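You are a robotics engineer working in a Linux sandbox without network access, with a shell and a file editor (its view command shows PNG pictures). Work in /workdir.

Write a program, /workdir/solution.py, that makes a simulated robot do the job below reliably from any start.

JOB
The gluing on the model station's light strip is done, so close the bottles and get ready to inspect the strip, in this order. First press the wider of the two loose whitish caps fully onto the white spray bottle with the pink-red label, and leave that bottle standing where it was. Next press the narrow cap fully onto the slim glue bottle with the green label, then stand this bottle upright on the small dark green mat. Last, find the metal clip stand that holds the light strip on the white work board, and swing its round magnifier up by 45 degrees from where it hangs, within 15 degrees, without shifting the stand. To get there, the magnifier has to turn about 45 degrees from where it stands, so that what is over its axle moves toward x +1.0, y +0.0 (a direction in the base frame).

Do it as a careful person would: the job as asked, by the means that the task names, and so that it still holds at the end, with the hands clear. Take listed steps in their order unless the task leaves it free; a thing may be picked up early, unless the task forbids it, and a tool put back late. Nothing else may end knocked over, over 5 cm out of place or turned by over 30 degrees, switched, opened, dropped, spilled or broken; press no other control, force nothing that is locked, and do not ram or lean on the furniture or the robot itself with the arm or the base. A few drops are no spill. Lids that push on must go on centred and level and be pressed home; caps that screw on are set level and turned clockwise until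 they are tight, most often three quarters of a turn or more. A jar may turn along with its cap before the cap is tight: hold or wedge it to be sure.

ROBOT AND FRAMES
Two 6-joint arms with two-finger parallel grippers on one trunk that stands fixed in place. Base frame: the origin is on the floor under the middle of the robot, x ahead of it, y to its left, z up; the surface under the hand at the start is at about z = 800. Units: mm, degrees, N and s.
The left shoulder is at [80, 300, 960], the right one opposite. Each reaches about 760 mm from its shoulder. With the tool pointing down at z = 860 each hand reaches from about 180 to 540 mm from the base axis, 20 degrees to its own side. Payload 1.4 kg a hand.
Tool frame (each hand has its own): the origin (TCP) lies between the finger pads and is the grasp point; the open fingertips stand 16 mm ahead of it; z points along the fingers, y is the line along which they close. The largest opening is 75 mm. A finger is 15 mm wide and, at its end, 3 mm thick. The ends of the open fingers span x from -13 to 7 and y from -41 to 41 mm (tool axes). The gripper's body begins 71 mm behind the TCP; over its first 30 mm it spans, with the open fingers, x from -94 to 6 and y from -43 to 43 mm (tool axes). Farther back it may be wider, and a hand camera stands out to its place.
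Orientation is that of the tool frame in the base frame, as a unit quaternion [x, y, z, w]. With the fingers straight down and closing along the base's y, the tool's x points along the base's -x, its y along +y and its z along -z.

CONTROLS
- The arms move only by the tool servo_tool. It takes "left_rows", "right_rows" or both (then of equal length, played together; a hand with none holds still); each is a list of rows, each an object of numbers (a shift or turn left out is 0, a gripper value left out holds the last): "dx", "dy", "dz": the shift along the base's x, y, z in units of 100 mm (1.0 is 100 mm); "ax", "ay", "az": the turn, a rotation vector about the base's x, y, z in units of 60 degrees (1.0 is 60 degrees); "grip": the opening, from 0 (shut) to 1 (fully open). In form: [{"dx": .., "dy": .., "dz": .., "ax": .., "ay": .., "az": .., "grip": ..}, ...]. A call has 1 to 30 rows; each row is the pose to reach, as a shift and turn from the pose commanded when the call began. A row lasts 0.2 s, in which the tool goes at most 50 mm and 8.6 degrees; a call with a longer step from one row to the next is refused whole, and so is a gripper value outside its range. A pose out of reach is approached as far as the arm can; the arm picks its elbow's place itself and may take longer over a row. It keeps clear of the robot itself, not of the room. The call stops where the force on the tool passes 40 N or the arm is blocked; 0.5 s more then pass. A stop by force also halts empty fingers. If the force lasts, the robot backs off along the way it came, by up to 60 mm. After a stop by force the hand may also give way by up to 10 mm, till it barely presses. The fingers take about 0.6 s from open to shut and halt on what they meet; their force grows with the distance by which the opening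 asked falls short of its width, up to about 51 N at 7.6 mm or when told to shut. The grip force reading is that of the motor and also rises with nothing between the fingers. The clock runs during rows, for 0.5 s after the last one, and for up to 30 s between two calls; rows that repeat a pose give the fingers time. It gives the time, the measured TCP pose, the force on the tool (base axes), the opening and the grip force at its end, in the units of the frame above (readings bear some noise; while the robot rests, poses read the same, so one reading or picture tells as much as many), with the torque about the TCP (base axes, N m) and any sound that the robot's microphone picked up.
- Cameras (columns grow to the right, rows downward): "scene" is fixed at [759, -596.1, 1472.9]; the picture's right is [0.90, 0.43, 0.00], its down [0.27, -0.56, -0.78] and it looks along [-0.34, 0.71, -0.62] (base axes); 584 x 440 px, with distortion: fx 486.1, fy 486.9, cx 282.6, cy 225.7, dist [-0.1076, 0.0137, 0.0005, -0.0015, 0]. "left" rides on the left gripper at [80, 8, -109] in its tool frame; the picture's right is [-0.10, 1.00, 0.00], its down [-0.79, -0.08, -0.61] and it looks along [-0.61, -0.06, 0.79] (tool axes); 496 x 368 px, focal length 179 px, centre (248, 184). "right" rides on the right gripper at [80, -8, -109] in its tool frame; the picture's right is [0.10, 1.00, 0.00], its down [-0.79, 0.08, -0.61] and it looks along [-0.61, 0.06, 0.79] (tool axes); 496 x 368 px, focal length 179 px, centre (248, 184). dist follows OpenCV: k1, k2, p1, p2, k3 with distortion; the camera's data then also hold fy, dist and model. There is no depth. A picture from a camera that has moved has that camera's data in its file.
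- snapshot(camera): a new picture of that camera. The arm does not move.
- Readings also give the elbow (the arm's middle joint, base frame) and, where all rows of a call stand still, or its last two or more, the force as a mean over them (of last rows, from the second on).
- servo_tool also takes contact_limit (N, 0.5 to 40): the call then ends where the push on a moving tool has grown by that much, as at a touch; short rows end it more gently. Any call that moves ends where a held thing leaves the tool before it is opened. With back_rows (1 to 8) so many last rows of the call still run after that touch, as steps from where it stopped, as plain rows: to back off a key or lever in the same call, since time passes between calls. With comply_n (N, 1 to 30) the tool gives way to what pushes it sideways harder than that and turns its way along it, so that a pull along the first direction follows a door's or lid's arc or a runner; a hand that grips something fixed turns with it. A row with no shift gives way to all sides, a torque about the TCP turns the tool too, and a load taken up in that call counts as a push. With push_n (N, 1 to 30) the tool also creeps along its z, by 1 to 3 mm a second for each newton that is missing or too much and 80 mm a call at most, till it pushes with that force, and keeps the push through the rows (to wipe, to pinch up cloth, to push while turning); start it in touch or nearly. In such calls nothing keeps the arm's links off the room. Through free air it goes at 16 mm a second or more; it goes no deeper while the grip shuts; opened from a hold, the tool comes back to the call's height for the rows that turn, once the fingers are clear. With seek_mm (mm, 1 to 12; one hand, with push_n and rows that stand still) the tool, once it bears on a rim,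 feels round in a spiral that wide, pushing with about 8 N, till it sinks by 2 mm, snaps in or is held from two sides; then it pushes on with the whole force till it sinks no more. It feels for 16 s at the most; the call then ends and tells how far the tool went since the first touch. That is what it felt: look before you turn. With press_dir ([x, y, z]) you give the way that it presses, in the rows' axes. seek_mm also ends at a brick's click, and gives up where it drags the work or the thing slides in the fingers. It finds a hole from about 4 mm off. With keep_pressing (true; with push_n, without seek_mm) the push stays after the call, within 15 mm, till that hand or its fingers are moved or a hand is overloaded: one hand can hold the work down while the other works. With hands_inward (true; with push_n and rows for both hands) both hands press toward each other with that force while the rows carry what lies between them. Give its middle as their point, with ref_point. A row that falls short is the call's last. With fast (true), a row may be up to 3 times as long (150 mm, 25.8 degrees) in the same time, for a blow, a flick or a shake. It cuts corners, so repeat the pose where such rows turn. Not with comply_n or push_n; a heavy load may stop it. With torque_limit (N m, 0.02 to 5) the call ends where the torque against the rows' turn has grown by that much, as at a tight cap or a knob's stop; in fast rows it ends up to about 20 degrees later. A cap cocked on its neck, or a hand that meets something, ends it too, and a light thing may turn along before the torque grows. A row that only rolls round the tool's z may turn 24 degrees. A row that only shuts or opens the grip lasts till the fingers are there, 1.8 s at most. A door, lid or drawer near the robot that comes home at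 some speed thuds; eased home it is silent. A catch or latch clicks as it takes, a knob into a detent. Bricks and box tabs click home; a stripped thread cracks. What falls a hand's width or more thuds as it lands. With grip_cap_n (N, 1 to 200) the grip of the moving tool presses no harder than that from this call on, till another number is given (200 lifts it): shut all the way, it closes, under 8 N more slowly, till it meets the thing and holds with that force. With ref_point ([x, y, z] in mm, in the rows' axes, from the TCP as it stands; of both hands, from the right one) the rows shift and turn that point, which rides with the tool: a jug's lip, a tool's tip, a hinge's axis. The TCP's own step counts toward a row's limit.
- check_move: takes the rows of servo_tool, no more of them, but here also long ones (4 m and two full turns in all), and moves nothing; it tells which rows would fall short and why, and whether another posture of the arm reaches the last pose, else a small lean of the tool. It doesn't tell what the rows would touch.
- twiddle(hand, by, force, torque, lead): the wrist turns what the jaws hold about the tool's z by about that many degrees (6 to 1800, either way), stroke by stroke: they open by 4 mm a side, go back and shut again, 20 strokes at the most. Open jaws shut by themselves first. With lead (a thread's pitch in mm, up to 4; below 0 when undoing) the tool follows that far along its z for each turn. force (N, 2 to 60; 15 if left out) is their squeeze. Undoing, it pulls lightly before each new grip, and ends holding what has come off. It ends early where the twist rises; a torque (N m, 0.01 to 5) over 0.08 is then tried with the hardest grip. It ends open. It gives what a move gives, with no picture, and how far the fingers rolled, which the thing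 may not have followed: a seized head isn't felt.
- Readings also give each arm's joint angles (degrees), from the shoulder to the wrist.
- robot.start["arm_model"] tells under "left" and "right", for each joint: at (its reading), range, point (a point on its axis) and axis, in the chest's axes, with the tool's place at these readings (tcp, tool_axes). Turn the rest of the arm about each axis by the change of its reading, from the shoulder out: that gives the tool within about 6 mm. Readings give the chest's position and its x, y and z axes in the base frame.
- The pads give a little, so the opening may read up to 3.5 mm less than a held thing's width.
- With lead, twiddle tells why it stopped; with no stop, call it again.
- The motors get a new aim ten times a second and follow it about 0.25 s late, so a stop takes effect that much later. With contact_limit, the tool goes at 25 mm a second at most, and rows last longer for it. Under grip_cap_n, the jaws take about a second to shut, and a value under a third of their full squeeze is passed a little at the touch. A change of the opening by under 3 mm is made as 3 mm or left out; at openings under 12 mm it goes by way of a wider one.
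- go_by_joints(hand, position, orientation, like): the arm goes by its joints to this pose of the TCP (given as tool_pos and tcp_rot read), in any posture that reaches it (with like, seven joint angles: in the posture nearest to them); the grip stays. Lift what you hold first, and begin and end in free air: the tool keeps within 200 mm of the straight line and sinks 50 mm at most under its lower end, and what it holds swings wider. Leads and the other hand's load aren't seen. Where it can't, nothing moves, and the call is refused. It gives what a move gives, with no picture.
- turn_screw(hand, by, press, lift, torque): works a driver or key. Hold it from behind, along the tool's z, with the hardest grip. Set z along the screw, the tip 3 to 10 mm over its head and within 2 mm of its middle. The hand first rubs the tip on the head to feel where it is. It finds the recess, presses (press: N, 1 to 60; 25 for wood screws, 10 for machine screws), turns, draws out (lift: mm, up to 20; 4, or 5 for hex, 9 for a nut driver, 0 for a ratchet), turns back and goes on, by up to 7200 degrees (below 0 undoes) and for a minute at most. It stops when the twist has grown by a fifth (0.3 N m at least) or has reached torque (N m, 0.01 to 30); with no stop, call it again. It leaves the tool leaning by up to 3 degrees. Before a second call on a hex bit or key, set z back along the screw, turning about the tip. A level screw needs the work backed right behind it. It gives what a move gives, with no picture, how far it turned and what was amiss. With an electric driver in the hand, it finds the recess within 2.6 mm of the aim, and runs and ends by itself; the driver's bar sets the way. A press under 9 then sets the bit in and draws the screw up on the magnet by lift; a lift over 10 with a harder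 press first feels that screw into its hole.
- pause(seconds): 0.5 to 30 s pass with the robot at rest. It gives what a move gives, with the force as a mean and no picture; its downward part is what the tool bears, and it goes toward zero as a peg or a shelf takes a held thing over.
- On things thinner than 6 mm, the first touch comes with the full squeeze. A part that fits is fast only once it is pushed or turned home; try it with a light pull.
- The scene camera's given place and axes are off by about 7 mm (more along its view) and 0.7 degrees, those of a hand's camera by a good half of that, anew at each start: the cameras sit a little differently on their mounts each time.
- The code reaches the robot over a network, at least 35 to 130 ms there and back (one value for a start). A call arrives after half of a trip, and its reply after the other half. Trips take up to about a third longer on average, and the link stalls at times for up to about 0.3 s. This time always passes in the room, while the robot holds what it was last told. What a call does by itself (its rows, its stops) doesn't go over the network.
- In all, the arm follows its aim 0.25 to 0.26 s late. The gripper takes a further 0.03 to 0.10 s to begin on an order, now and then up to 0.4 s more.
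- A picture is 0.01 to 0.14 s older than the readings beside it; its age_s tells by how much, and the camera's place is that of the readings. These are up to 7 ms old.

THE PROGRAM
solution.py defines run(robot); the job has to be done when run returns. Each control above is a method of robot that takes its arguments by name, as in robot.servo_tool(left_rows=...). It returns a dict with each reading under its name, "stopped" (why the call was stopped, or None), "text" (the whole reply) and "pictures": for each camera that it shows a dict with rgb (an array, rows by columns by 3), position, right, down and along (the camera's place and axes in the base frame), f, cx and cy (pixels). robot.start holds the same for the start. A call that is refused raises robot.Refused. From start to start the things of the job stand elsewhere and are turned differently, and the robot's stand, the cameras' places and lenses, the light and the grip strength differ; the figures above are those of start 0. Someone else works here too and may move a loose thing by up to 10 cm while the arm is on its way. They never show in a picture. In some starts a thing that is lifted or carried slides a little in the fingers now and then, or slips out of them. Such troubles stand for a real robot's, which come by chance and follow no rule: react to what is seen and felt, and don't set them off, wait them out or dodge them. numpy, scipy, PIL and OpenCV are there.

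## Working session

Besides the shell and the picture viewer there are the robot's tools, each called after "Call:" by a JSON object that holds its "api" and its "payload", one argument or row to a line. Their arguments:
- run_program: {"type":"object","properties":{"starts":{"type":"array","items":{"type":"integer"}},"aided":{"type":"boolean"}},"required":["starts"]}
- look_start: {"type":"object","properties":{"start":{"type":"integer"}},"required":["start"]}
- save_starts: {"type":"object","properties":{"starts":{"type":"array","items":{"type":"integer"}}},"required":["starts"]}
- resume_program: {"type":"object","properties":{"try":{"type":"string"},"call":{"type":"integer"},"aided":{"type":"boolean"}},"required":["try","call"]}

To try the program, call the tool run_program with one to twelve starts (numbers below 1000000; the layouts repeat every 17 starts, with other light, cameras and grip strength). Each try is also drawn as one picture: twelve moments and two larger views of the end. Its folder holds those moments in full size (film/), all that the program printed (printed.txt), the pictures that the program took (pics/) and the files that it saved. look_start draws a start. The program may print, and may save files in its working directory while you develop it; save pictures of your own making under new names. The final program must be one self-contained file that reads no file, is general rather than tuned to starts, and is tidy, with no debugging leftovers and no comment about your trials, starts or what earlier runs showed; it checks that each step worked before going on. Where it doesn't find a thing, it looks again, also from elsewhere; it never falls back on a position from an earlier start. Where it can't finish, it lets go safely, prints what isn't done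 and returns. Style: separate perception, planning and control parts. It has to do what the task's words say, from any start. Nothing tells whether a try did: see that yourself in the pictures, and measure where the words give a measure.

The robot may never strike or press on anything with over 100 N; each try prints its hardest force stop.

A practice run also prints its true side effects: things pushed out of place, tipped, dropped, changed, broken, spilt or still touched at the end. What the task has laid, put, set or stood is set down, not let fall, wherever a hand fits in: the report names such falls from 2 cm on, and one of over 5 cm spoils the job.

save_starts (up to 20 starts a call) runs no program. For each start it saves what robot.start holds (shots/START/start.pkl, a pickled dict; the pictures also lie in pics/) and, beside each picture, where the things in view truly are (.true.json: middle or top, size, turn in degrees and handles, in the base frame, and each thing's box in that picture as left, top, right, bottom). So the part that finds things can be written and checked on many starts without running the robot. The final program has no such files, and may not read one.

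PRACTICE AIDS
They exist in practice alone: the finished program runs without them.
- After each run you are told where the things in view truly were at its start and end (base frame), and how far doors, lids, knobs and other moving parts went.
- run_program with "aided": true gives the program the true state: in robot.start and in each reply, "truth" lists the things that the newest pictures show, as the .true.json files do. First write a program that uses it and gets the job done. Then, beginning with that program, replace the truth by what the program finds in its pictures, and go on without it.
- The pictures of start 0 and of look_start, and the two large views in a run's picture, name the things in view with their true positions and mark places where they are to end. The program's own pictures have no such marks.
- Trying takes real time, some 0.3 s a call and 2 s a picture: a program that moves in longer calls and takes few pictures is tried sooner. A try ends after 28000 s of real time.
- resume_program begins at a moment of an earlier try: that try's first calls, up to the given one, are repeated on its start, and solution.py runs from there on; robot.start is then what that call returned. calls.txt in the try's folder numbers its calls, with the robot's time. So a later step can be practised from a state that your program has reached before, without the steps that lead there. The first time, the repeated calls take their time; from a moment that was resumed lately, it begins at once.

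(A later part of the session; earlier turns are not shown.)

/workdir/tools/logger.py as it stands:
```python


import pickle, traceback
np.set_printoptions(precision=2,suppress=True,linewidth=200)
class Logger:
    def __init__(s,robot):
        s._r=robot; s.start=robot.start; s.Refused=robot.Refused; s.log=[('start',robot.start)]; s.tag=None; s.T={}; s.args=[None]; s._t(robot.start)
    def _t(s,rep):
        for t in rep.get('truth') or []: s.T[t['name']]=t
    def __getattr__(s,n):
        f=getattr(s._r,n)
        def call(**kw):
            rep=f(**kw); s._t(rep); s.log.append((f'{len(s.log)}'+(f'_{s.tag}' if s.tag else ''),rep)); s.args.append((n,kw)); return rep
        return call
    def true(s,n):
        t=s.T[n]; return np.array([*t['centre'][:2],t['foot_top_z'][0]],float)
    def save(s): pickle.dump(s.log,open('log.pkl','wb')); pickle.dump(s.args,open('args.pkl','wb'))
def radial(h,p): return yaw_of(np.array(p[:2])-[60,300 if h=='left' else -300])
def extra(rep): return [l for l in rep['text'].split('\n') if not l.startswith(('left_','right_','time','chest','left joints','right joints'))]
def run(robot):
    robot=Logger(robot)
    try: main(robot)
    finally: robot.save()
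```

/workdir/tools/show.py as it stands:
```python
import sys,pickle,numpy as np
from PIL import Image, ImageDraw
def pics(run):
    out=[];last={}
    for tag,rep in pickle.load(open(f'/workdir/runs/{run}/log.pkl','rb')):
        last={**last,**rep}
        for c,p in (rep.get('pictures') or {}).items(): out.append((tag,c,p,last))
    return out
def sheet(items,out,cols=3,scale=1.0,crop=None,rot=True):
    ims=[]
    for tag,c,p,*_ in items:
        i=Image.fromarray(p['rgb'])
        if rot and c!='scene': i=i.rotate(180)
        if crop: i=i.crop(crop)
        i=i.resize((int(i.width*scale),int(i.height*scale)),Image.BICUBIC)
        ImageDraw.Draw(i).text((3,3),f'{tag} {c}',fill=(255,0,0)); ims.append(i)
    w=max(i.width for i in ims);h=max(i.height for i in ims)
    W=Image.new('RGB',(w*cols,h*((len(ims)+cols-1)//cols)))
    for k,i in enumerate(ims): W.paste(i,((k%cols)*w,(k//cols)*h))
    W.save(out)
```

```bash
cd /workdir && ls -la . src old old/src1 && cat src/00_head.py src/10_things.py
```

```text
.:
total 72
drwxr-xr-x 10 agent agent  4096 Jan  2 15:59 .
drwxr-xr-x 22 root  root   4096 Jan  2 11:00 ..
drwxr-xr-x  3 agent agent  4096 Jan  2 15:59 old
drwxr-xr-x  2 agent agent  4096 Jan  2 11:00 pics
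drwxr-xr-x 12 agent agent  4096 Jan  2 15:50 runs
drwxr-xr-x 19 agent agent  4096 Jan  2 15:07 shots
-rw-r--r--  1 agent agent 31152 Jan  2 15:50 solution.py
drwxr-xr-x  2 agent agent  4096 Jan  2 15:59 src
drwxr-xr-x  3 agent agent  4096 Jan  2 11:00 start0
drwxr-xr-x  2 agent agent  4096 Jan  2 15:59 tools
drwxr-xr-x  2 agent agent  4096 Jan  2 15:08 view

old:
total 12
drwxr-xr-x  3 agent agent 4096 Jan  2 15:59 .
drwxr-xr-x 10 agent agent 4096 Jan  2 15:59 ..
drwxr-xr-x  2 agent agent 4096 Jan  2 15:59 src1

old/src1:
total 48
drwxr-xr-x 2 agent agent 4096 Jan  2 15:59 .
drwxr-xr-x 3 agent agent 4096 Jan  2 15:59 ..
-rw-r--r-- 1 agent agent 1159 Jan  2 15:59 a_geom.py
-rw-r--r-- 1 agent agent 3482 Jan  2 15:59 b2_shape.py
-rw-r--r-- 1 agent agent 5450 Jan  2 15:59 b3_fit.py
-rw-r--r-- 1 agent agent 3337 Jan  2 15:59 b4_finger.py
-rw-r--r-- 1 agent agent 2250 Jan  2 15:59 b5_ring.py
-rw-r--r-- 1 agent agent 3409 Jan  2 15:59 b_view.py
-rw-r--r-- 1 agent agent 2401 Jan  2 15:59 c_kin.py
-rw-r--r-- 1 agent agent 6337 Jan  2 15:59 e_arm.py

src:
total 44
drwxr-xr-x  2 agent agent  4096 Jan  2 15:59 .
drwxr-xr-x 10 agent agent  4096 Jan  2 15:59 ..
-rw-r--r--  1 agent agent  2193 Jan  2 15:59 00_head.py
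-rw-r--r--  1 agent agent  6444 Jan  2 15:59 10_things.py
-rw-r--r--  1 agent agent  4673 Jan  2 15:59 20_view.py
-rw-r--r--  1 agent agent 11032 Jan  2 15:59 22_fit.py
-rw-r--r--  1 agent agent  3043 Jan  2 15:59 24_finger.py
"""Cap the spray bottle and the glue bottle, stand the glue bottle on the green mat, and swing the magnifier up.

Lengths are in mm, angles in degrees and forces in N, in the base frame unless a name says otherwise.
"""
from dataclasses import dataclass

import cv2
import numpy as np
from scipy.spatial.transform import Rotation

# ======================================================================================================================
# Geometry
# ======================================================================================================================

UP = np.array([0.0, 0.0, 1.0])


def turn(rotvec):
    """Rotation matrix of a rotation vector."""
    return Rotation.from_rotvec(np.asarray(rotvec, float), degrees=True).as_matrix()


def turn_of(matrix):
    """Rotation vector of a rotation matrix."""
    return Rotation.from_matrix(matrix).as_rotvec(degrees=True)


def length(vector):
    return float(np.linalg.norm(vector))


def unit(vector):
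    return vector / np.maximum(np.linalg.norm(vector, axis=-1, keepdims=True), 1e-9)


def level(vector):
    """The horizontal part of a vector."""
    return np.asarray(vector, float) * [1.0, 1.0, 0.0]


def heading(yaw):
    return np.array([np.cos(np.radians(yaw)), np.sin(np.radians(yaw)), 0.0])


def yaw_of(vector):
    return float(np.degrees(np.arctan2(vector[1], vector[0])))


def angle_between(a, b):
    return float(np.degrees(np.arccos(np.clip(unit(a) @ unit(b), -1.0, 1.0))))


def turn_onto(a, b):
    """The shortest turn that takes direction a to direction b."""
    return turn(unit(np.cross(a, b)) * angle_between(a, b))


def tool_rotation(yaw, pitch):
    """Tool axes for jaws that close level, the fingers leaning from straight down toward the heading."""
    return turn([0, 0, yaw]) @ turn([0, -pitch, 0]) @ np.diag([-1.0, 1.0, -1.0])


def lattice(*ticks):
    """All combinations of the ticks, one to a row."""
    return np.stack(np.meshgrid(*ticks, indexing="ij"), -1).reshape(-1, len(ticks))


def span(reach, pitch):
    """Ticks at this pitch, from at least -reach to at least reach."""
    count = np.ceil(reach / pitch)
    return np.arange(-count, count + 0.5) * pitch


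# ======================================================================================================================
# The things of the job
# ======================================================================================================================

class Shape:
    """A body of revolution, given by its (radius, height) profile from the foot up."""

    def __init__(self, name, profile):
        self.name = name
        self.profile = np.array(profile, float)
        self.radius, self.height = self.profile.max(0)

    def topped_by(self, cap, seat):
        """This shape with a cap whose rim sits at that height."""
        return Shape(self.name, np.vstack([self.profile[self.profile[:, 1] < seat], cap.profile + [0, seat]]))

    def contains(self, offsets, axis):
        """Which of these offsets from the foot lie inside the body."""
        height = offsets @ axis
        radius = np.sqrt(np.maximum((offsets ** 2).sum(-1) - height ** 2, 0))
        return radius < np.interp(height, self.profile[:, 1], self.profile[:, 0], left=-1, right=-1)

    def outline(self, foot, axis, eye, step):
        """Points on the silhouette as seen from eye, about step apart, and their outward normals."""
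        to_eye = eye - foot
        rise = to_eye @ axis
        distance = max(length(to_eye - rise * axis), 1e-3)
        front = (to_eye - rise * axis) / distance
        corners = np.vstack([[0, 0], self.profile, [0, self.height]])
        sides = np.diff(corners, axis=0)
        normals = unit(sides[:, ::-1] * [1, -1])
        found = []  # rows of: radius, height, angle from the front, radial and axial part of the normal
        for start, side, normal in zip(corners, sides, normals):
            if normal[0] > 0.05:
                count = max(1, round(length(side) / step))
                r, z = (start + (np.arange(count)[:, None] + 0.5) / count * side).T
                cosine = (r + normal[1] / normal[0] * (z - rise)) / distance
                rows = np.c_[r, z, np.arccos(np.clip(cosine, -1, 1)), np.tile(normal, (count, 1))]
                found.append(rows[np.abs(cosine) < 1])
        for (r, z), below, above in zip(self.profile, normals, normals[1:]):
            if below[0] * above[1] > below[1] * above[0]:
                count = max(3, int(np.pi * r / step))
                around = (np.arange(count) + 0.5) / count * np.pi
                sight = np.c_[r - distance * np.cos(around), np.full(count, z - rise)]
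                a, b = sight @ below, sight @ above
                normal = unit(np.abs(b)[:, None] * below + np.abs(a)[:, None] * above)
                found.append(np.c_[np.full(count, r), np.full(count, z), around, normal][a * b < 0])
        rows = np.vstack(found)
        rows = np.vstack([rows, rows * [1, 1, -1, 1, 1]])
        outward = np.cos(rows[:, 2:3]) * front + np.sin(rows[:, 2:3]) * np.cross(axis, front)
        points = rows[:, :1] * outward + rows[:, 1:2] * axis
        normals = rows[:, 3:4] * outward + rows[:, 4:5] * axis
        along = np.linspace(-0.6, 0.6, 81)[:, None] * self.height
        probes = (points + 0.3 * normals)[:, None] + unit(points - to_eye)[:, None] * along
        free = ~self.contains(probes, axis).any(1)
        return foot + points[free], normals[free]


@dataclass
class Body:
    """A shape at a place; if it was fitted to a picture, also how well, and how much of it was in view."""

    shape: Shape
    foot: np.ndarray
    axis: np.ndarray
    quality: float = 0.0
    seen: float = 0.0
    tilt_covariance: np.ndarray = None

    @property
    def name(self):
        return self.shape.name

    @property
    def middle(self):
        return self.point(self.shape.height / 2)

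    @property
    def tilt(self):
        return angle_between(self.axis, UP)

    def point(self, height):
        return self.foot + height * self.axis

    def placed(self, position, rotation):
        """The same body, given in a frame's own axes, in the axes that hold that frame."""
        return Body(self.shape, position + rotation @ self.foot, rotation @ self.axis)

    def relative_to(self, position, rotation):
        return Body(self.shape, (self.foot - position) @ rotation, self.axis @ rotation)


@dataclass
class Closure:
    """A bottle and its push-on cap."""

    bottle: Shape
    cap: Shape
    seat: float  # height of the cap's rim on the closed bottle
    grip_height: float  # of the tool's point over the cap's rim


SPRAY = Closure(
    Shape("spray bottle", [(17.5, 0), (18.1, 1.2), (18.1, 70.5), (17.3, 75.7), (15.2, 78.8), (14.3, 79), (14.1, 95.6),
                           (13.2, 97.4), (8.6, 97.9), (8.5, 103.8), (2.1, 104), (2.1, 109), (6.25, 109.5),
                           (6.25, 119.8), (5, 121)]),
    Shape("wide cap", [(11.1, 0), (11.1, 2.5), (10.8, 3.5), (10, 25), (9.4, 27), (8, 28)]),
    seat=98.0, grip_height=25.0)
GLUE = Closure(
    Shape("glue bottle", [(11, 0), (13.1, 2.2), (13.1, 56.5), (12.3, 61.9), (10, 66), (8.45, 68.1), (8.4, 74.8),
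                          (7.3, 76.8), (4.2, 77.6), (3.6, 81), (1, 95)]),
    Shape("narrow cap", [(6.1, 0), (6.1, 1.6), (4.3, 8.5), (3.55, 14), (3.55, 20.3), (4.9, 20.8), (4.9, 22.5)]),
    seat=77.0, grip_height=24.0)

BENCH_HEIGHT = 800.0
BENCH_MIDDLE, BENCH_REACH = np.array([450.0, 0.0, BENCH_HEIGHT]), (220.0, 420.0)  # the part that the hands can work on
MAT_SIZE, MAT_THICKNESS = (230.0, 114.0), 4.0

RING_RADIUS, RING_THICKNESS, LENS_RADIUS = 30.0, 8.0, 28.4
RING_HEIGHT = BENCH_HEIGHT + 56.0
RING_ARM = np.array([-69.0, 3.0, -25.0])  # from the hinge to the middle of the hanging ring
RING_NORMAL = unit(np.array([-0.63, 0.53, 0.57]))
HINGE_AXIS = np.array([0.0, 1.0, 0.0])  # what is over the axle moves toward +x
SWING = 45.0


@dataclass
class Mat:
    middle: np.ndarray
    along: np.ndarray
    across: np.ndarray  # away from the robot

    def margin(self, point):
        """How far a point lies inside the mat's edges."""
        offset = point - self.middle
        return min(MAT_SIZE[0] / 2 - abs(offset @ self.along), MAT_SIZE[1] / 2 - abs(offset @ self.across))


@dataclass
class Magnifier:
    hinge: np.ndarray
    angle: float = 0.0  # swung up from where it hung

    @property
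    def swung(self):
        return turn(HINGE_AXIS * self.angle)

    @property
    def middle(self):
        return self.hinge + self.swung @ RING_ARM

    @property
    def normal(self):
        return self.swung @ RING_NORMAL
```

```bash
cd /workdir && cat src/20_view.py src/22_fit.py src/24_finger.py
```

```text
# ======================================================================================================================
# Perception
# ======================================================================================================================

def edge_slope(image):
    """The image's gradient, squashed so that a strong edge counts little more than a clear one."""
    soft = cv2.GaussianBlur(image, (0, 0), 0.9)
    slope = np.dstack([cv2.Sobel(soft, cv2.CV_32F, 1, 0), cv2.Sobel(soft, cv2.CV_32F, 0, 1)]) / 8
    return slope / np.sqrt((slope ** 2).sum(-1, keepdims=True) + 6.0 ** 2)


def sample(image, pixels):
    """Interpolated values on a two-dimensional array of pixels."""
    pixels = np.clip(pixels, -9, 9999).astype(np.float32)
    return cv2.remap(image, pixels[..., 0], pixels[..., 1], cv2.INTER_CUBIC, borderMode=cv2.BORDER_REPLICATE)


def circle(radius, normal, count):
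    first = unit(np.cross(normal, [0.0, 0.0, 1.0] if abs(normal[2]) < 0.9 else [1.0, 0.0, 0.0]))
    around = np.linspace(0, 2 * np.pi, count, endpoint=False)[:, None]
    return radius * (np.cos(around) * first + np.sin(around) * np.cross(normal, first))


class View:
    """One picture with the camera that took it, and a mask of the pixels that something known covers."""

    def __init__(self, picture):
        self.position = np.array(picture["position"], float)
        axes = np.array([picture["right"], picture["down"], picture["along"]], float)
        self.rotation = Rotation.from_matrix(axes.T).as_matrix()
        self.focal = np.array([picture["f"], picture.get("fy", picture["f"])], float)
        self.centre = np.array([picture["cx"], picture["cy"]], float) - 0.5
        self.dist = np.array(picture["dist"], float) if "dist" in picture else None
        colour = np.array(picture["rgb"][..., :3], np.float32)
        self.size = np.array(colour.shape[1::-1])
        self.hidden = np.zeros(colour.shape[:2], np.uint8)
        self.colour = colour * (130.0 / max(float(np.percentile(colour[..., 1], 85)), 30.0))
        self.pale = cv2.GaussianBlur(self.colour[..., 2] - 0.35 * self.colour[..., 0], (0, 0), 0.6)
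        self.slope = edge_slope(self.pale)

    def project(self, points):
        local = (points - self.position) @ self.rotation
        xy = local[..., :2] / np.maximum(local[..., 2:], 1e-3)
        if self.dist is not None:
            k1, k2, p1, p2, k3 = self.dist
            x, y = xy[..., :1], xy[..., 1:]
            rr = np.minimum(x * x + y * y, 1.5)
            skew = np.concatenate([2 * p1 * x * y + p2 * (rr + 2 * x * x), p1 * (rr + 2 * y * y) + 2 * p2 * x * y], -1)
            xy = xy * (1 + rr * (k1 + rr * (k2 + rr * k3))) + skew
        return xy * self.focal + self.centre

    def depth(self, points):
        return (points - self.position) @ self.rotation[:, 2]

    def scale_at(self, point):
        """Millimetres that one pixel covers at a point."""
        return max(float(self.depth(point)), 10.0) / self.focal[0]

    def flatten(self, normals):
        """The directions in the picture of an outline's normals."""
        return unit((normals @ self.rotation)[:, :2])

    def lookup(self, image, pixels):
        """Nearest-pixel values, and which of the pixels are in plain view."""
        index = np.rint(np.clip(pixels, -1, self.size)).astype(int)
        inside = np.all((index >= 3) & (index < self.size - 3), -1)
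        x, y = np.minimum(index[..., 0], self.size[0] - 1), np.minimum(index[..., 1], self.size[1] - 1)
        return image[y, x], inside & (self.hidden[y, x] == 0)

    def sees(self, pixels):
        return self.lookup(self.hidden, pixels)[1]

    def share_seen(self, body):
        return float(self.sees(self.project(body.point(np.linspace(0, body.shape.height, 7)[:, None]))).mean())

    def cover(self, corners, convex=True):
        """Mask a polygon, or the hull of some points, with a rim of one pixel."""
        if self.depth(corners).min() > 5:
            pixels = np.rint(np.clip(self.project(corners), -2000, 2000) * 16).astype(np.int32)
            pixels = cv2.convexHull(pixels) if convex else pixels
            cv2.fillPoly(self.hidden, [pixels], 1, shift=4)
            cv2.polylines(self.hidden, [pixels], True, 1, 2, shift=4)

    def cover_body(self, body, margin=0.5):
        rings = [body.point(height) + circle(radius + margin, body.axis, 16) for radius, height in body.shape.profile]
        for lower, upper in zip(rings, rings[1:]):
            self.cover(np.vstack([lower, upper]))

    def cover_spheres(self, spheres):
        for sphere in spheres:
            self.cover(sphere[:3] + circle(sphere[3], unit(sphere[:3] - self.position), 12))


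def find_edges(view, image, pixels, normals, reach):
    """Along each normal, the offset to the steepest fall of the image near the pixel, and that fall."""
    steps = np.arange(-reach - 1, reach + 1.01, 0.25)
    lines = pixels[:, None] + steps[:, None] * normals[:, None]
    sideways = (normals @ [[0, 1], [-1, 0]])[:, None]
    profile = sum(sample(image, lines + k * sideways) for k in (-0.7, 0, 0.7)) / 3
    fall = profile[:, :-4] - profile[:, 4:]
    left, middle, right, steps = fall[:, :-2], fall[:, 1:-1], fall[:, 2:], steps[3:-3]
    merit = np.where((middle >= left) & (middle > right), middle * np.exp(-0.5 * (steps / reach) ** 2), -1)
    best = (np.arange(len(pixels)), merit.argmax(1))
    offset = steps[best[1]] + 0.125 * (left - right)[best] / np.minimum((left - 2 * middle + right)[best], -1e-6)
    found = (merit[best] > 0) & view.sees(pixels)
    return np.where(found, offset, 0), np.where(found, middle[best], 0)


def shift_jacobian(view, points, normals):
    """Pixels moved along the normals for each millimetre that the points shift."""
    moved = view.project(points[:, None] + 1e-3 * np.eye(3)) - view.project(points)[:, None]
    return (moved * normals[:, None]).sum(-1) / 1e-3


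def robust_step(jacobian, offsets, strengths, reach, prior_sd, prior_step):
    """One outlier-proof least-squares step: the step, each edge's weight, and the covariance."""
    prior = (0.5 / np.asarray(prior_sd)) ** 2
    step = np.zeros(jacobian.shape[1])
    for width in (reach, reach / 2, reach / 3, reach / 3, reach / 3):
        misfit = (offsets - jacobian @ step) / max(0.6, width)
        weights = np.clip((strengths - 2.5) / 6, 0, 1) / (1 + misfit ** 2) ** 2
        information = jacobian.T @ (jacobian * weights[:, None]) + np.diag(prior)
        step = np.linalg.solve(information, jacobian.T @ (weights * offsets) + prior * prior_step)
    return step, weights, 0.25 * np.linalg.inv(information)


def best_shift(view, slope, points, normals, shifts):
    """The shift of an outline that lays it best on falling edges, and its score."""
    scores = []
    for batch in np.array_split(shifts, 1 + len(shifts) // 2000):
        values, visible = view.lookup(slope, view.project(points + batch[:, None]))
        scores.append(-((values * normals).sum(-1) * visible).sum(1) / np.maximum(visible.sum(1), 0.6 * len(points)))
    scores = np.concatenate(scores)
    return shifts[scores.argmax()], float(scores.max())


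def search_grid(view, centre, reach):
    """Shifts up to reach: a pixel and a half apart across the line of sight, four percent apart along it."""
    sight = centre - view.position
    across = unit(np.cross(sight, view.rotation[:, 1]))
    ticks = span(reach, 1.5 * view.scale_at(centre))
    axes = [across, unit(np.cross(across, sight)), unit(sight)]
    return lattice(ticks, ticks, span(reach, 0.04 * length(sight))) @ axes


def coarse_outline(view, body):
    step = max(1.5 * view.scale_at(body.middle), body.shape.height / 20)
    points, normals = body.shape.outline(body.foot, body.axis, view.position, step)
    return points, view.flatten(normals)


def fit_body(view, guess, search=0.0, tilt_sd=2.0, shift_sd=30.0):
    """Fit a pale body's outline to a picture, starting within search mm of it."""
    shape, middle, axis, swell = guess.shape, guess.middle, guess.axis, 0.0
    for reach in (search, search / 4) if search else ():
        outline = coarse_outline(view, Body(shape, middle - axis * shape.height / 2, axis))
        middle = middle + best_shift(view, view.slope, *outline, search_grid(view, middle, reach))[0]
    for reach in (4, 3, 3, 2, 2, 1.5, 1.5):
        step = max(1.5 * view.scale_at(middle), shape.height / 150)
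        points, normals = shape.outline(middle - axis * shape.height / 2, axis, view.position, step)
        normals = view.flatten(normals)
        pixels = view.project(points) + swell * normals
        offsets, strengths = find_edges(view, view.pale, pixels, normals, reach)
        shifting = shift_jacobian(view, points, normals)
        jacobian = np.c_[shifting, np.radians(np.cross(points - middle, shifting)), np.ones(len(points))]
        prior_sd = [shift_sd] * 3 + [tilt_sd] * 3 + [0.15]
        back = np.r_[guess.middle - middle, np.degrees(np.cross(axis, guess.axis)), -swell]
        change, weights, covariance = robust_step(jacobian, offsets, strengths, reach, prior_sd, back)
        middle, axis, swell = middle + change[:3], turn(change[3:6]) @ axis, swell + change[6]
    visible = view.sees(pixels)
    quality = weights.sum() / max(visible.sum(), 0.4 * len(pixels))
    found = Body(shape, middle - axis * shape.height / 2, axis, quality, visible.mean(), covariance[3:5, 3:5])
    found.uv, found.w = pixels, weights  # DEV
    return found


def scan_bench(view, shape, middle, reach, tile=50.0):
    """The best match of a standing shape in each tile of the bench around a point, best first."""
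    matches = []
    for offset in lattice(span(reach[0] - tile / 2, tile), span(reach[1] - tile / 2, tile), [0.0]):
        body = Body(shape, level(middle) + offset + BENCH_HEIGHT * UP, UP)
        if view.depth(body.middle) > 60 and np.all(np.abs(view.project(body.middle) - view.centre) < 0.6 * view.size):
            ticks = span(tile / 2, max(1.1 * view.scale_at(body.middle), 1.3))
            shift, score = best_shift(view, view.slope, *coarse_outline(view, body), lattice(ticks, ticks, [0.0]))
            matches.append(Body(shape, body.foot + shift, UP, score))
    return sorted(matches, key=lambda match: -match.quality)


def locate(views, shape, middle=BENCH_MIDDLE, reach=BENCH_REACH):
    """The place of a standing shape on which these pictures agree best, and its match in each; else None."""
    scans = [scan_bench(view, shape, middle, reach) for view in views]
    best, best_support = None, 0.05
    for candidate in [match for scan in scans for match in scan[:4]]:
        near = [next((match for match in scan if length(match.foot - candidate.foot) < 30), None) for scan in scans]
        support = sum(view.share_seen(match) * max(match.quality - 0.45, -0.15) / view.scale_at(match.middle)
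                      for view, match in zip(views, near) if match)
        if 2 * support > best_support:
            best, best_support = near, 2 * support
    if best is None:
        return None
    matches = [match if match and match.quality > 0.4 else None for match in best]
    weights = [(match.quality - 0.4) / view.scale_at(match.middle) for view, match in zip(views, matches) if match]
    foot = np.average([match.foot for match in matches if match], 0, weights)
    return Body(shape, foot, UP, best_support), matches


def mat_evidence(view, points):
    """For a grid of points: 1 where the picture is dark green, -1 where it is plainly not, else about 0."""
    pixels = view.project(points)
    red, green, blue = np.moveaxis(cv2.medianBlur(sample(view.colour, pixels), 5), -1, 0)
    mat_green = (green - red > 7) & (green - blue > -3) & (green < 80)
    return (np.where(mat_green, 1.0, np.where(green < 45, -0.1, -1.0)) * view.sees(pixels)).astype(np.float32)


def find_mat(view, cell=4.0):
    """The small dark green mat, or None."""
    xs, ys = span(BENCH_REACH[0] + 120, cell), span(BENCH_REACH[1] + 80, cell)
    points = (BENCH_MIDDLE + lattice(xs, ys, [MAT_THICKNESS])).reshape(len(xs), len(ys), 3)
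    evidence = mat_evidence(view, points)
    ticks = span(length(MAT_SIZE) / 2, cell)
    best, best_score = None, 0.45
    for yaw in range(-90, 90, 3):
        mat = Mat(np.zeros(3), heading(yaw + 90), heading(yaw))
        inside = np.all(np.abs(lattice(ticks, ticks, [0.0]) @ np.c_[mat.along, mat.across]) < np.divide(MAT_SIZE, 2), 1)
        scores = cv2.filter2D(evidence, -1, inside.reshape(len(ticks), -1) / inside.sum(), borderType=0)
        if scores.max() > best_score:
            best_score = scores.max()
            best = Mat(points[scores > best_score - 0.01].mean(0), mat.along, mat.across)
    return best


def line_field(view):
    """At each pixel, the doubled direction across lines and edges of either sign, scaled by how distinct they are."""
    tones = cv2.GaussianBlur(np.log(view.colour + 20), (0, 0), 0.6)
    gx, gy = cv2.Sobel(tones, cv2.CV_32F, 1, 0) / 8, cv2.Sobel(tones, cv2.CV_32F, 0, 1) / 8
    tensor = np.dstack([(gx * gx - gy * gy).mean(-1), (2 * gx * gy).mean(-1), (gx * gx + gy * gy).mean(-1)])
    tensor = cv2.GaussianBlur(tensor, (0, 0), 1.0)
    return tensor[..., :2] / (tensor[..., 2:] + 0.03 ** 2)


def ring_scores(view, field, middles, normal, count=48):
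    """For each middle, how well lines in the picture follow the rim of the magnifier's lens."""
    rim = circle(LENS_RADIUS, normal, count) + 0.4 * RING_THICKNESS * normal
    scores = []
    for batch in np.array_split(middles, 1 + len(middles) // 5000):
        pixels = view.project(batch[:, None] + rim)
        along = unit(np.roll(pixels, 1, 1) - np.roll(pixels, -1, 1))
        across = np.stack([along[..., 1] ** 2 - along[..., 0] ** 2, -2 * along[..., 0] * along[..., 1]], -1)
        visible = view.sees(pixels)
        agreement = (sample(field, pixels) * across).sum(-1) * visible
        scores.append(agreement.sum(1) / np.maximum(visible.sum(1), 0.8 * count))
    return np.concatenate(scores)


def fit_ring(view, guess, search):
    """The magnifier near a guess, at the same angle, and its score."""
    field = line_field(view)
    middles = guess.middle + search_grid(view, guess.middle, search)
    middle = middles[ring_scores(view, field, middles, guess.normal).argmax()]
    middles = middle + search_grid(view, middle, 20 * view.scale_at(middle)) / 4
    scores = ring_scores(view, field, middles, guess.normal, 96)
    weights = np.maximum(scores - 0.9 * scores.max(), 0) + 1e-9
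    return Magnifier(guess.hinge + weights @ middles / weights.sum() - guess.middle, guess.angle), float(scores.max())


def find_magnifier(view):
    """The best match of the hanging magnifier over the far side of the bench, and its score."""
    middles = lattice(np.arange(450, 780, 3.0), span(BENCH_REACH[1], 3.0), RING_HEIGHT + np.array([-8.0, 8.0]))
    middles = middles[view.sees(view.project(middles)) & (view.depth(middles) > 120) & (view.depth(middles) < 480)]
    if not len(middles):
        return None, 0.0
    middle = middles[ring_scores(view, line_field(view), middles, RING_NORMAL, 32).argmax()]
    return fit_ring(view, Magnifier(middle - RING_ARM), 6.0)


def measure_swing(view, hinge):
    """The magnifier's angle about a known hinge, and the score of that match."""
    field = line_field(view)
    best = []
    for angle in np.arange(-6.0, 80.0, 2.0):
        ring = Magnifier(hinge, angle)
        outward = unit(ring.middle - hinge)
        shifts = lattice(span(6, 1.5), span(6, 1.5), [-1.2, 0, 1.2]) @ [outward, HINGE_AXIS, np.cross(HINGE_AXIS, outward)]
        best.append((float(ring_scores(view, field, ring.middle + shifts, ring.normal).max()), angle))
    score, angle = max(best)
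    return angle, score


# A finger's two edges as its own camera sees them, in tool axes; y counts outward from the pad.
FINGER_FRONT = np.array([(6.7, 2.3, 15), (6.7, 3.9, 9), (6.5, 6.5, -2.5), (6.4, 7.8, -9), (6.6, 9.5, -15.3),
                         (6.5, 13.7, -24.7), (6.2, 17.5, -32.8), (6.3, 23.5, -47.8), (6.3, 27, -62)])
FINGER_BACK = np.array([(2.7, 0, 16.1), (-5.5, 0, 15), (-11.6, 0.1, 9.2), (-20, 0.4, 0.7), (-27.8, 0.9, -8.1),
                        (-32, 0.9, -14.7), (-60, 1, -62)])


def finger_edge(edge, side, opening):
    return (edge + [0, opening / 2, 0]) * [1, side, 1]


def finger_outline(eye, opening):
    """Points along the ends of both fingers' edges and their outward normals, in tool axes."""
    points, normals = [], []
    for side in (-1, 1):
        for edge, outward in ((FINGER_FRONT[:-2], side), (FINGER_BACK[:-1], -side)):
            corners = finger_edge(edge, side, opening)
            for a, b in zip(corners, corners[1:]):
                normal = unit(np.cross(b - a, a - eye))
                count = int(length(np.cross(b - a, unit(a - eye))))
                points += [a + (b - a) * (k + 0.5) / count for k in range(count)]
                normals += [normal * np.sign(normal[1] * outward)] * count
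    return np.array(points), np.array(normals)


def camera_mount_error(view, tcp, rotation, opening):
    """How far a hand's camera sits from its stated place (tool axes), by the open fingers; and the fit's quality."""
    dark = cv2.GaussianBlur(0.5 * view.colour[..., 2] - view.colour[..., 0], (0, 0), 0.6)
    points, normals = finger_outline((view.position - tcp) @ rotation, opening)
    points, normals = tcp + points @ rotation.T, view.flatten(normals @ rotation.T)
    shift = best_shift(view, edge_slope(dark), points, normals, search_grid(view, tcp, 18.0))[0]
    swell, roll = 0.0, 0.0
    sight = unit(tcp - view.position)
    for reach in (4, 3, 2, 2, 1.5, 1.5):
        moved = tcp + shift + (points - tcp) @ turn(roll * sight).T
        offsets, strengths = find_edges(view, dark, view.project(moved) + swell * normals, normals, reach)
        shifting = shift_jacobian(view, moved, normals)
        jacobian = np.c_[shifting, np.radians(np.cross(moved - tcp - shift, shifting)) @ sight, np.ones(len(points))]
        back = -np.r_[shift, roll, swell]
        change, weights, _ = robust_step(jacobian, offsets, strengths, reach, [10, 10, 10, 0.4, 0.2], back)
        shift, roll, swell = shift + change[:3], roll + change[3], swell + change[4]
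    return -shift @ rotation, weights.mean()


def cover_gripper(view, tcp, rotation, opening):
    """Mask what a gripper's fingers and body hide from its own camera."""
    for side in (-1, 1):
        finger = np.vstack([finger_edge(FINGER_FRONT, side, opening), finger_edge(FINGER_BACK, side, opening)[::-1]])
        view.cover(tcp + finger @ rotation.T, convex=False)
    for half_width, near, far in ((27 + opening / 2, -54, -74), (50, -60, -140)):
        view.cover(tcp + lattice([7], [-half_width, half_width], [near, far]) @ rotation.T)
```

```bash
cd /workdir && cat old/src1/c_kin.py old/src1/e_arm.py; cat dev.py show.py logger.py
```

```text
class Kinematics:
    """Forward and inverse kinematics of one arm in the base frame."""

    MOVING = [0, 1, 3, 4, 5, 6]

    def __init__(self, model, chest_position, chest_axes):
        to_base = np.array(chest_axes, float).T
        self.zero = np.array(model["at"], float)[self.MOVING]
        self.limits = np.array(model["range"], float)[self.MOVING]
        self.points = np.array(model["point"], float)[self.MOVING] @ to_base.T + chest_position
        self.axes = unit(np.array(model["axis"], float)[self.MOVING] @ to_base.T)
        self.tcp = to_base @ np.array(model["tcp"], float) + chest_position
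        self.tool = Rotation.from_matrix(to_base @ np.array(model["tool_axes"], float).T).as_matrix()

    def chain(self, joints):
        """Tool position and axes, and each joint's point and axis."""
        steps = Rotation.from_rotvec(self.axes * (joints - self.zero)[:, None], degrees=True).as_matrix()
        rotation, shift, points, axes = np.eye(3), np.zeros(3), [], []
        for step, point, axis in zip(steps, self.points, self.axes):
            points.append(rotation @ point + shift)
            axes.append(rotation @ axis)
            rotation = rotation @ step
            shift = points[-1] - rotation @ point
        return rotation @ self.tcp + shift, rotation @ self.tool, np.array(points), np.array(axes)

    def forward(self, joints):
        return self.chain(joints)[:2]

    def inverse(self, position, rotation, seed=None, margin=3.0, offsets=0.0):
        """Joint angles for a pose, or None if it is out of reach."""
        low, high = self.limits[:, 0] + margin, self.limits[:, 1] - margin
        low[2] += 3 * margin
        joints = np.array(self.zero if seed is None else seed, float)
        for _ in range(40):
            at, axes_now, points, axes = self.chain(joints + offsets)
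            error = np.r_[position - at, 200 * np.radians(turn_of(rotation @ axes_now.T))]
            if np.linalg.norm(error) < 0.02:
                return joints
            jacobian = np.vstack([np.cross(axes, at - points).T, 200 * axes.T])
            step = np.degrees(np.linalg.solve(jacobian.T @ jacobian + 25 * np.eye(6), jacobian.T @ error))
            moved = np.clip(joints + step * min(1.0, 20 / np.abs(step).max()), low, high)
            if np.abs(moved - joints).max() < 1e-3:
                break
            joints = moved
        return None


class Arm:
    """One arm with its gripper and camera. Poses are true ones: the readings, corrected by what its camera has shown."""

    FRICTION_LAG = np.array([0.2, 0.55, 0.55, 0.55, 0.3, 0.3])
    STIFFNESS = np.radians([80.0, 80.0, 80.0, 10.0, 10.0, 10.0]) * 1000  # N mm for each degree
    FULL_OPENING = 75.0

    def __init__(self, robot, name):
        start = robot.start
        self.robot, self.name, self.reply = robot, name, start
        self.kinematics = Kinematics(start["arm_model"][name], start["chest position"], start["chest axes"])
        self.offsets = np.zeros(6)
        self.offset_covariance = np.eye(3) * 3.0 ** 2
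        self.read(start)
        self.aim = self.joints.copy()
        view = View(start["pictures"][name])
        tcp, rotation = self.pose
        self.camera_position = (view.position - tcp) @ rotation
        self.camera_rotation = rotation.T @ view.rotation

    def read(self, reply):
        self.reply = reply
        rough = np.array(reply[f"{self.name}_joint angles"], float)[Kinematics.MOVING]
        rotation = Rotation.from_quat(reply[f"{self.name}_tcp_rot"]).as_matrix()
        exact = self.kinematics.inverse(np.array(reply[f"{self.name}_tool_pos"], float), rotation, rough, margin=-5.0)
        self.joints = exact if exact is not None and np.abs(exact - rough).max() < 2 else rough
        self.opening = float(reply[f"{self.name}_gripper_width"])
        self.force = np.array(reply[f"{self.name}_wrist_force"], float)

    @property
    def pose(self):
        return self.kinematics.forward(self.joints + self.offsets)

    def solve(self, position, rotation, seed=None, margin=3.0):
        """The joint readings at which the tool truly has this pose, or None."""
        joints = self.kinematics.inverse(position, rotation, self.joints if seed is None else seed, margin, self.offsets)
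        return joints

    def look(self, picture=None):
        view = View(picture or self.robot.snapshot(camera=self.name)["pictures"][self.name])
        tcp, rotation = self.pose
        view.position, view.rotation = tcp + rotation @ self.camera_position, rotation @ self.camera_rotation
        hide_gripper(view, tcp, rotation, self.opening)
        return view

    def calibrate_camera(self, picture=None):
        """Find the camera's true place on the hand from its view of the fingers."""
        view = self.look(picture)
        view.hidden[:] = 0
        error, quality = camera_mount_error(view, *self.pose, self.opening)
        if quality > 0.6:
            self.camera_position = self.camera_position + error
        return quality > 0.6

    def learn_plumb(self, sighting):
        """Correct the wrist's joint offsets so that a bottle that stands on the bench looks upright."""
        axes = self.kinematics.chain(self.joints + self.offsets)[3][3:, :2].T
        spread = self.offset_covariance + np.eye(3) * 0.2 ** 2
        noise = 2 * sighting.covariance[3:5, 3:5] + np.eye(2) * 0.3 ** 2
        gain = spread @ axes.T @ np.linalg.inv(axes @ spread @ axes.T + noise)
        self.offsets[3:] += gain @ np.degrees(np.cross(sighting.axis, UP))[:2]
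        self.offset_covariance = spread - gain @ axes @ spread

    def play(self, aims, opening=None, **options):
        """Run through these joint aims, a row each. Returns why the arm was stopped, or None."""
        for first in range(0, len(aims), 30):
            origin, axes = self.kinematics.forward(self.aim)
            rows = []
            for aim in aims[first:first + 30]:
                position, rotation = self.kinematics.forward(aim)
                values = np.r_[(position - origin) / 100, turn_of(rotation @ axes.T) / 60]
                rows.append(dict(zip(("dx", "dy", "dz", "ax", "ay", "az"), values.tolist())))
                if opening is not None:
                    rows[-1]["grip"] = float(np.clip(opening / self.FULL_OPENING, 0, 1))
            self.read(self.robot.servo_tool(**{f"{self.name}_rows": rows}, **options))
            self.aim = np.array(aim)
            if self.reply["stopped"]:
                self.aim = self.joints.copy()
                return self.reply["stopped"]
        return None

    def rows_between(self, start, goal, step):
        (p0, r0), (p1, r1) = self.kinematics.forward(start), self.kinematics.forward(goal)
        rough = max(np.linalg.norm(p1 - p0) / step, np.linalg.norm(turn_of(r1 @ r0.T)) / (step / 5), np.abs(goal - start).max() / (step / 5))
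        count = max(1, int(np.ceil(rough)))
        return [start + (goal - start) * (k + 1) / count for k in range(count)]

    def travel(self, waypoints, step=30.0, **options):
        """Go through joint waypoints, easing into the last."""
        aims, at = [], self.aim
        for waypoint in waypoints:
            aims += self.rows_between(at, waypoint, step)
            at = waypoint
        before = aims[-2] if len(aims) > 1 else self.aim
        aims[-1:] = [before + (at - before) * share for share in (0.6, 0.9, 1.0)]
        return self.play(aims, **options)

    def slide(self, position, rotation=None, step=4.0, **options):
        """Go to a nearby pose in a straight line, aiming each joint ahead by its friction lag."""
        start, start_rotation = self.pose
        swing = np.zeros(3) if rotation is None else turn_of(rotation @ start_rotation.T)
        count = max(2, int(np.ceil(max(np.linalg.norm(position - start), 3 * np.linalg.norm(swing)) / step)))
        aims, joints, lead = [], self.joints, self.aim - self.joints
        for k in range(1, count + 1):
            goal = self.solve(start + (position - start) * k / count, turn(swing * k / count) @ start_rotation, joints, margin=0.5)
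            if goal is None:
                return "out of reach"
            lead = np.clip(lead + 6 * (goal - joints), -self.FRICTION_LAG, self.FRICTION_LAG)
            aims.append(goal + lead)
            joints = goal
        return self.play(aims, **options)

    def grip(self, opening, **options):
        return self.play([self.aim] * 2, opening, **options)

    def bend_for(self, joints, point, force):
        """How far ahead of these joints to aim so that the tool exerts this force at this point."""
        _, _, points, axes = self.kinematics.chain(joints + self.offsets)
        return np.cross(axes, point - points) @ force / self.STIFFNESScat: dev.py: No such file or directory
cat: show.py: No such file or directory
cat: logger.py: No such file or directory
```

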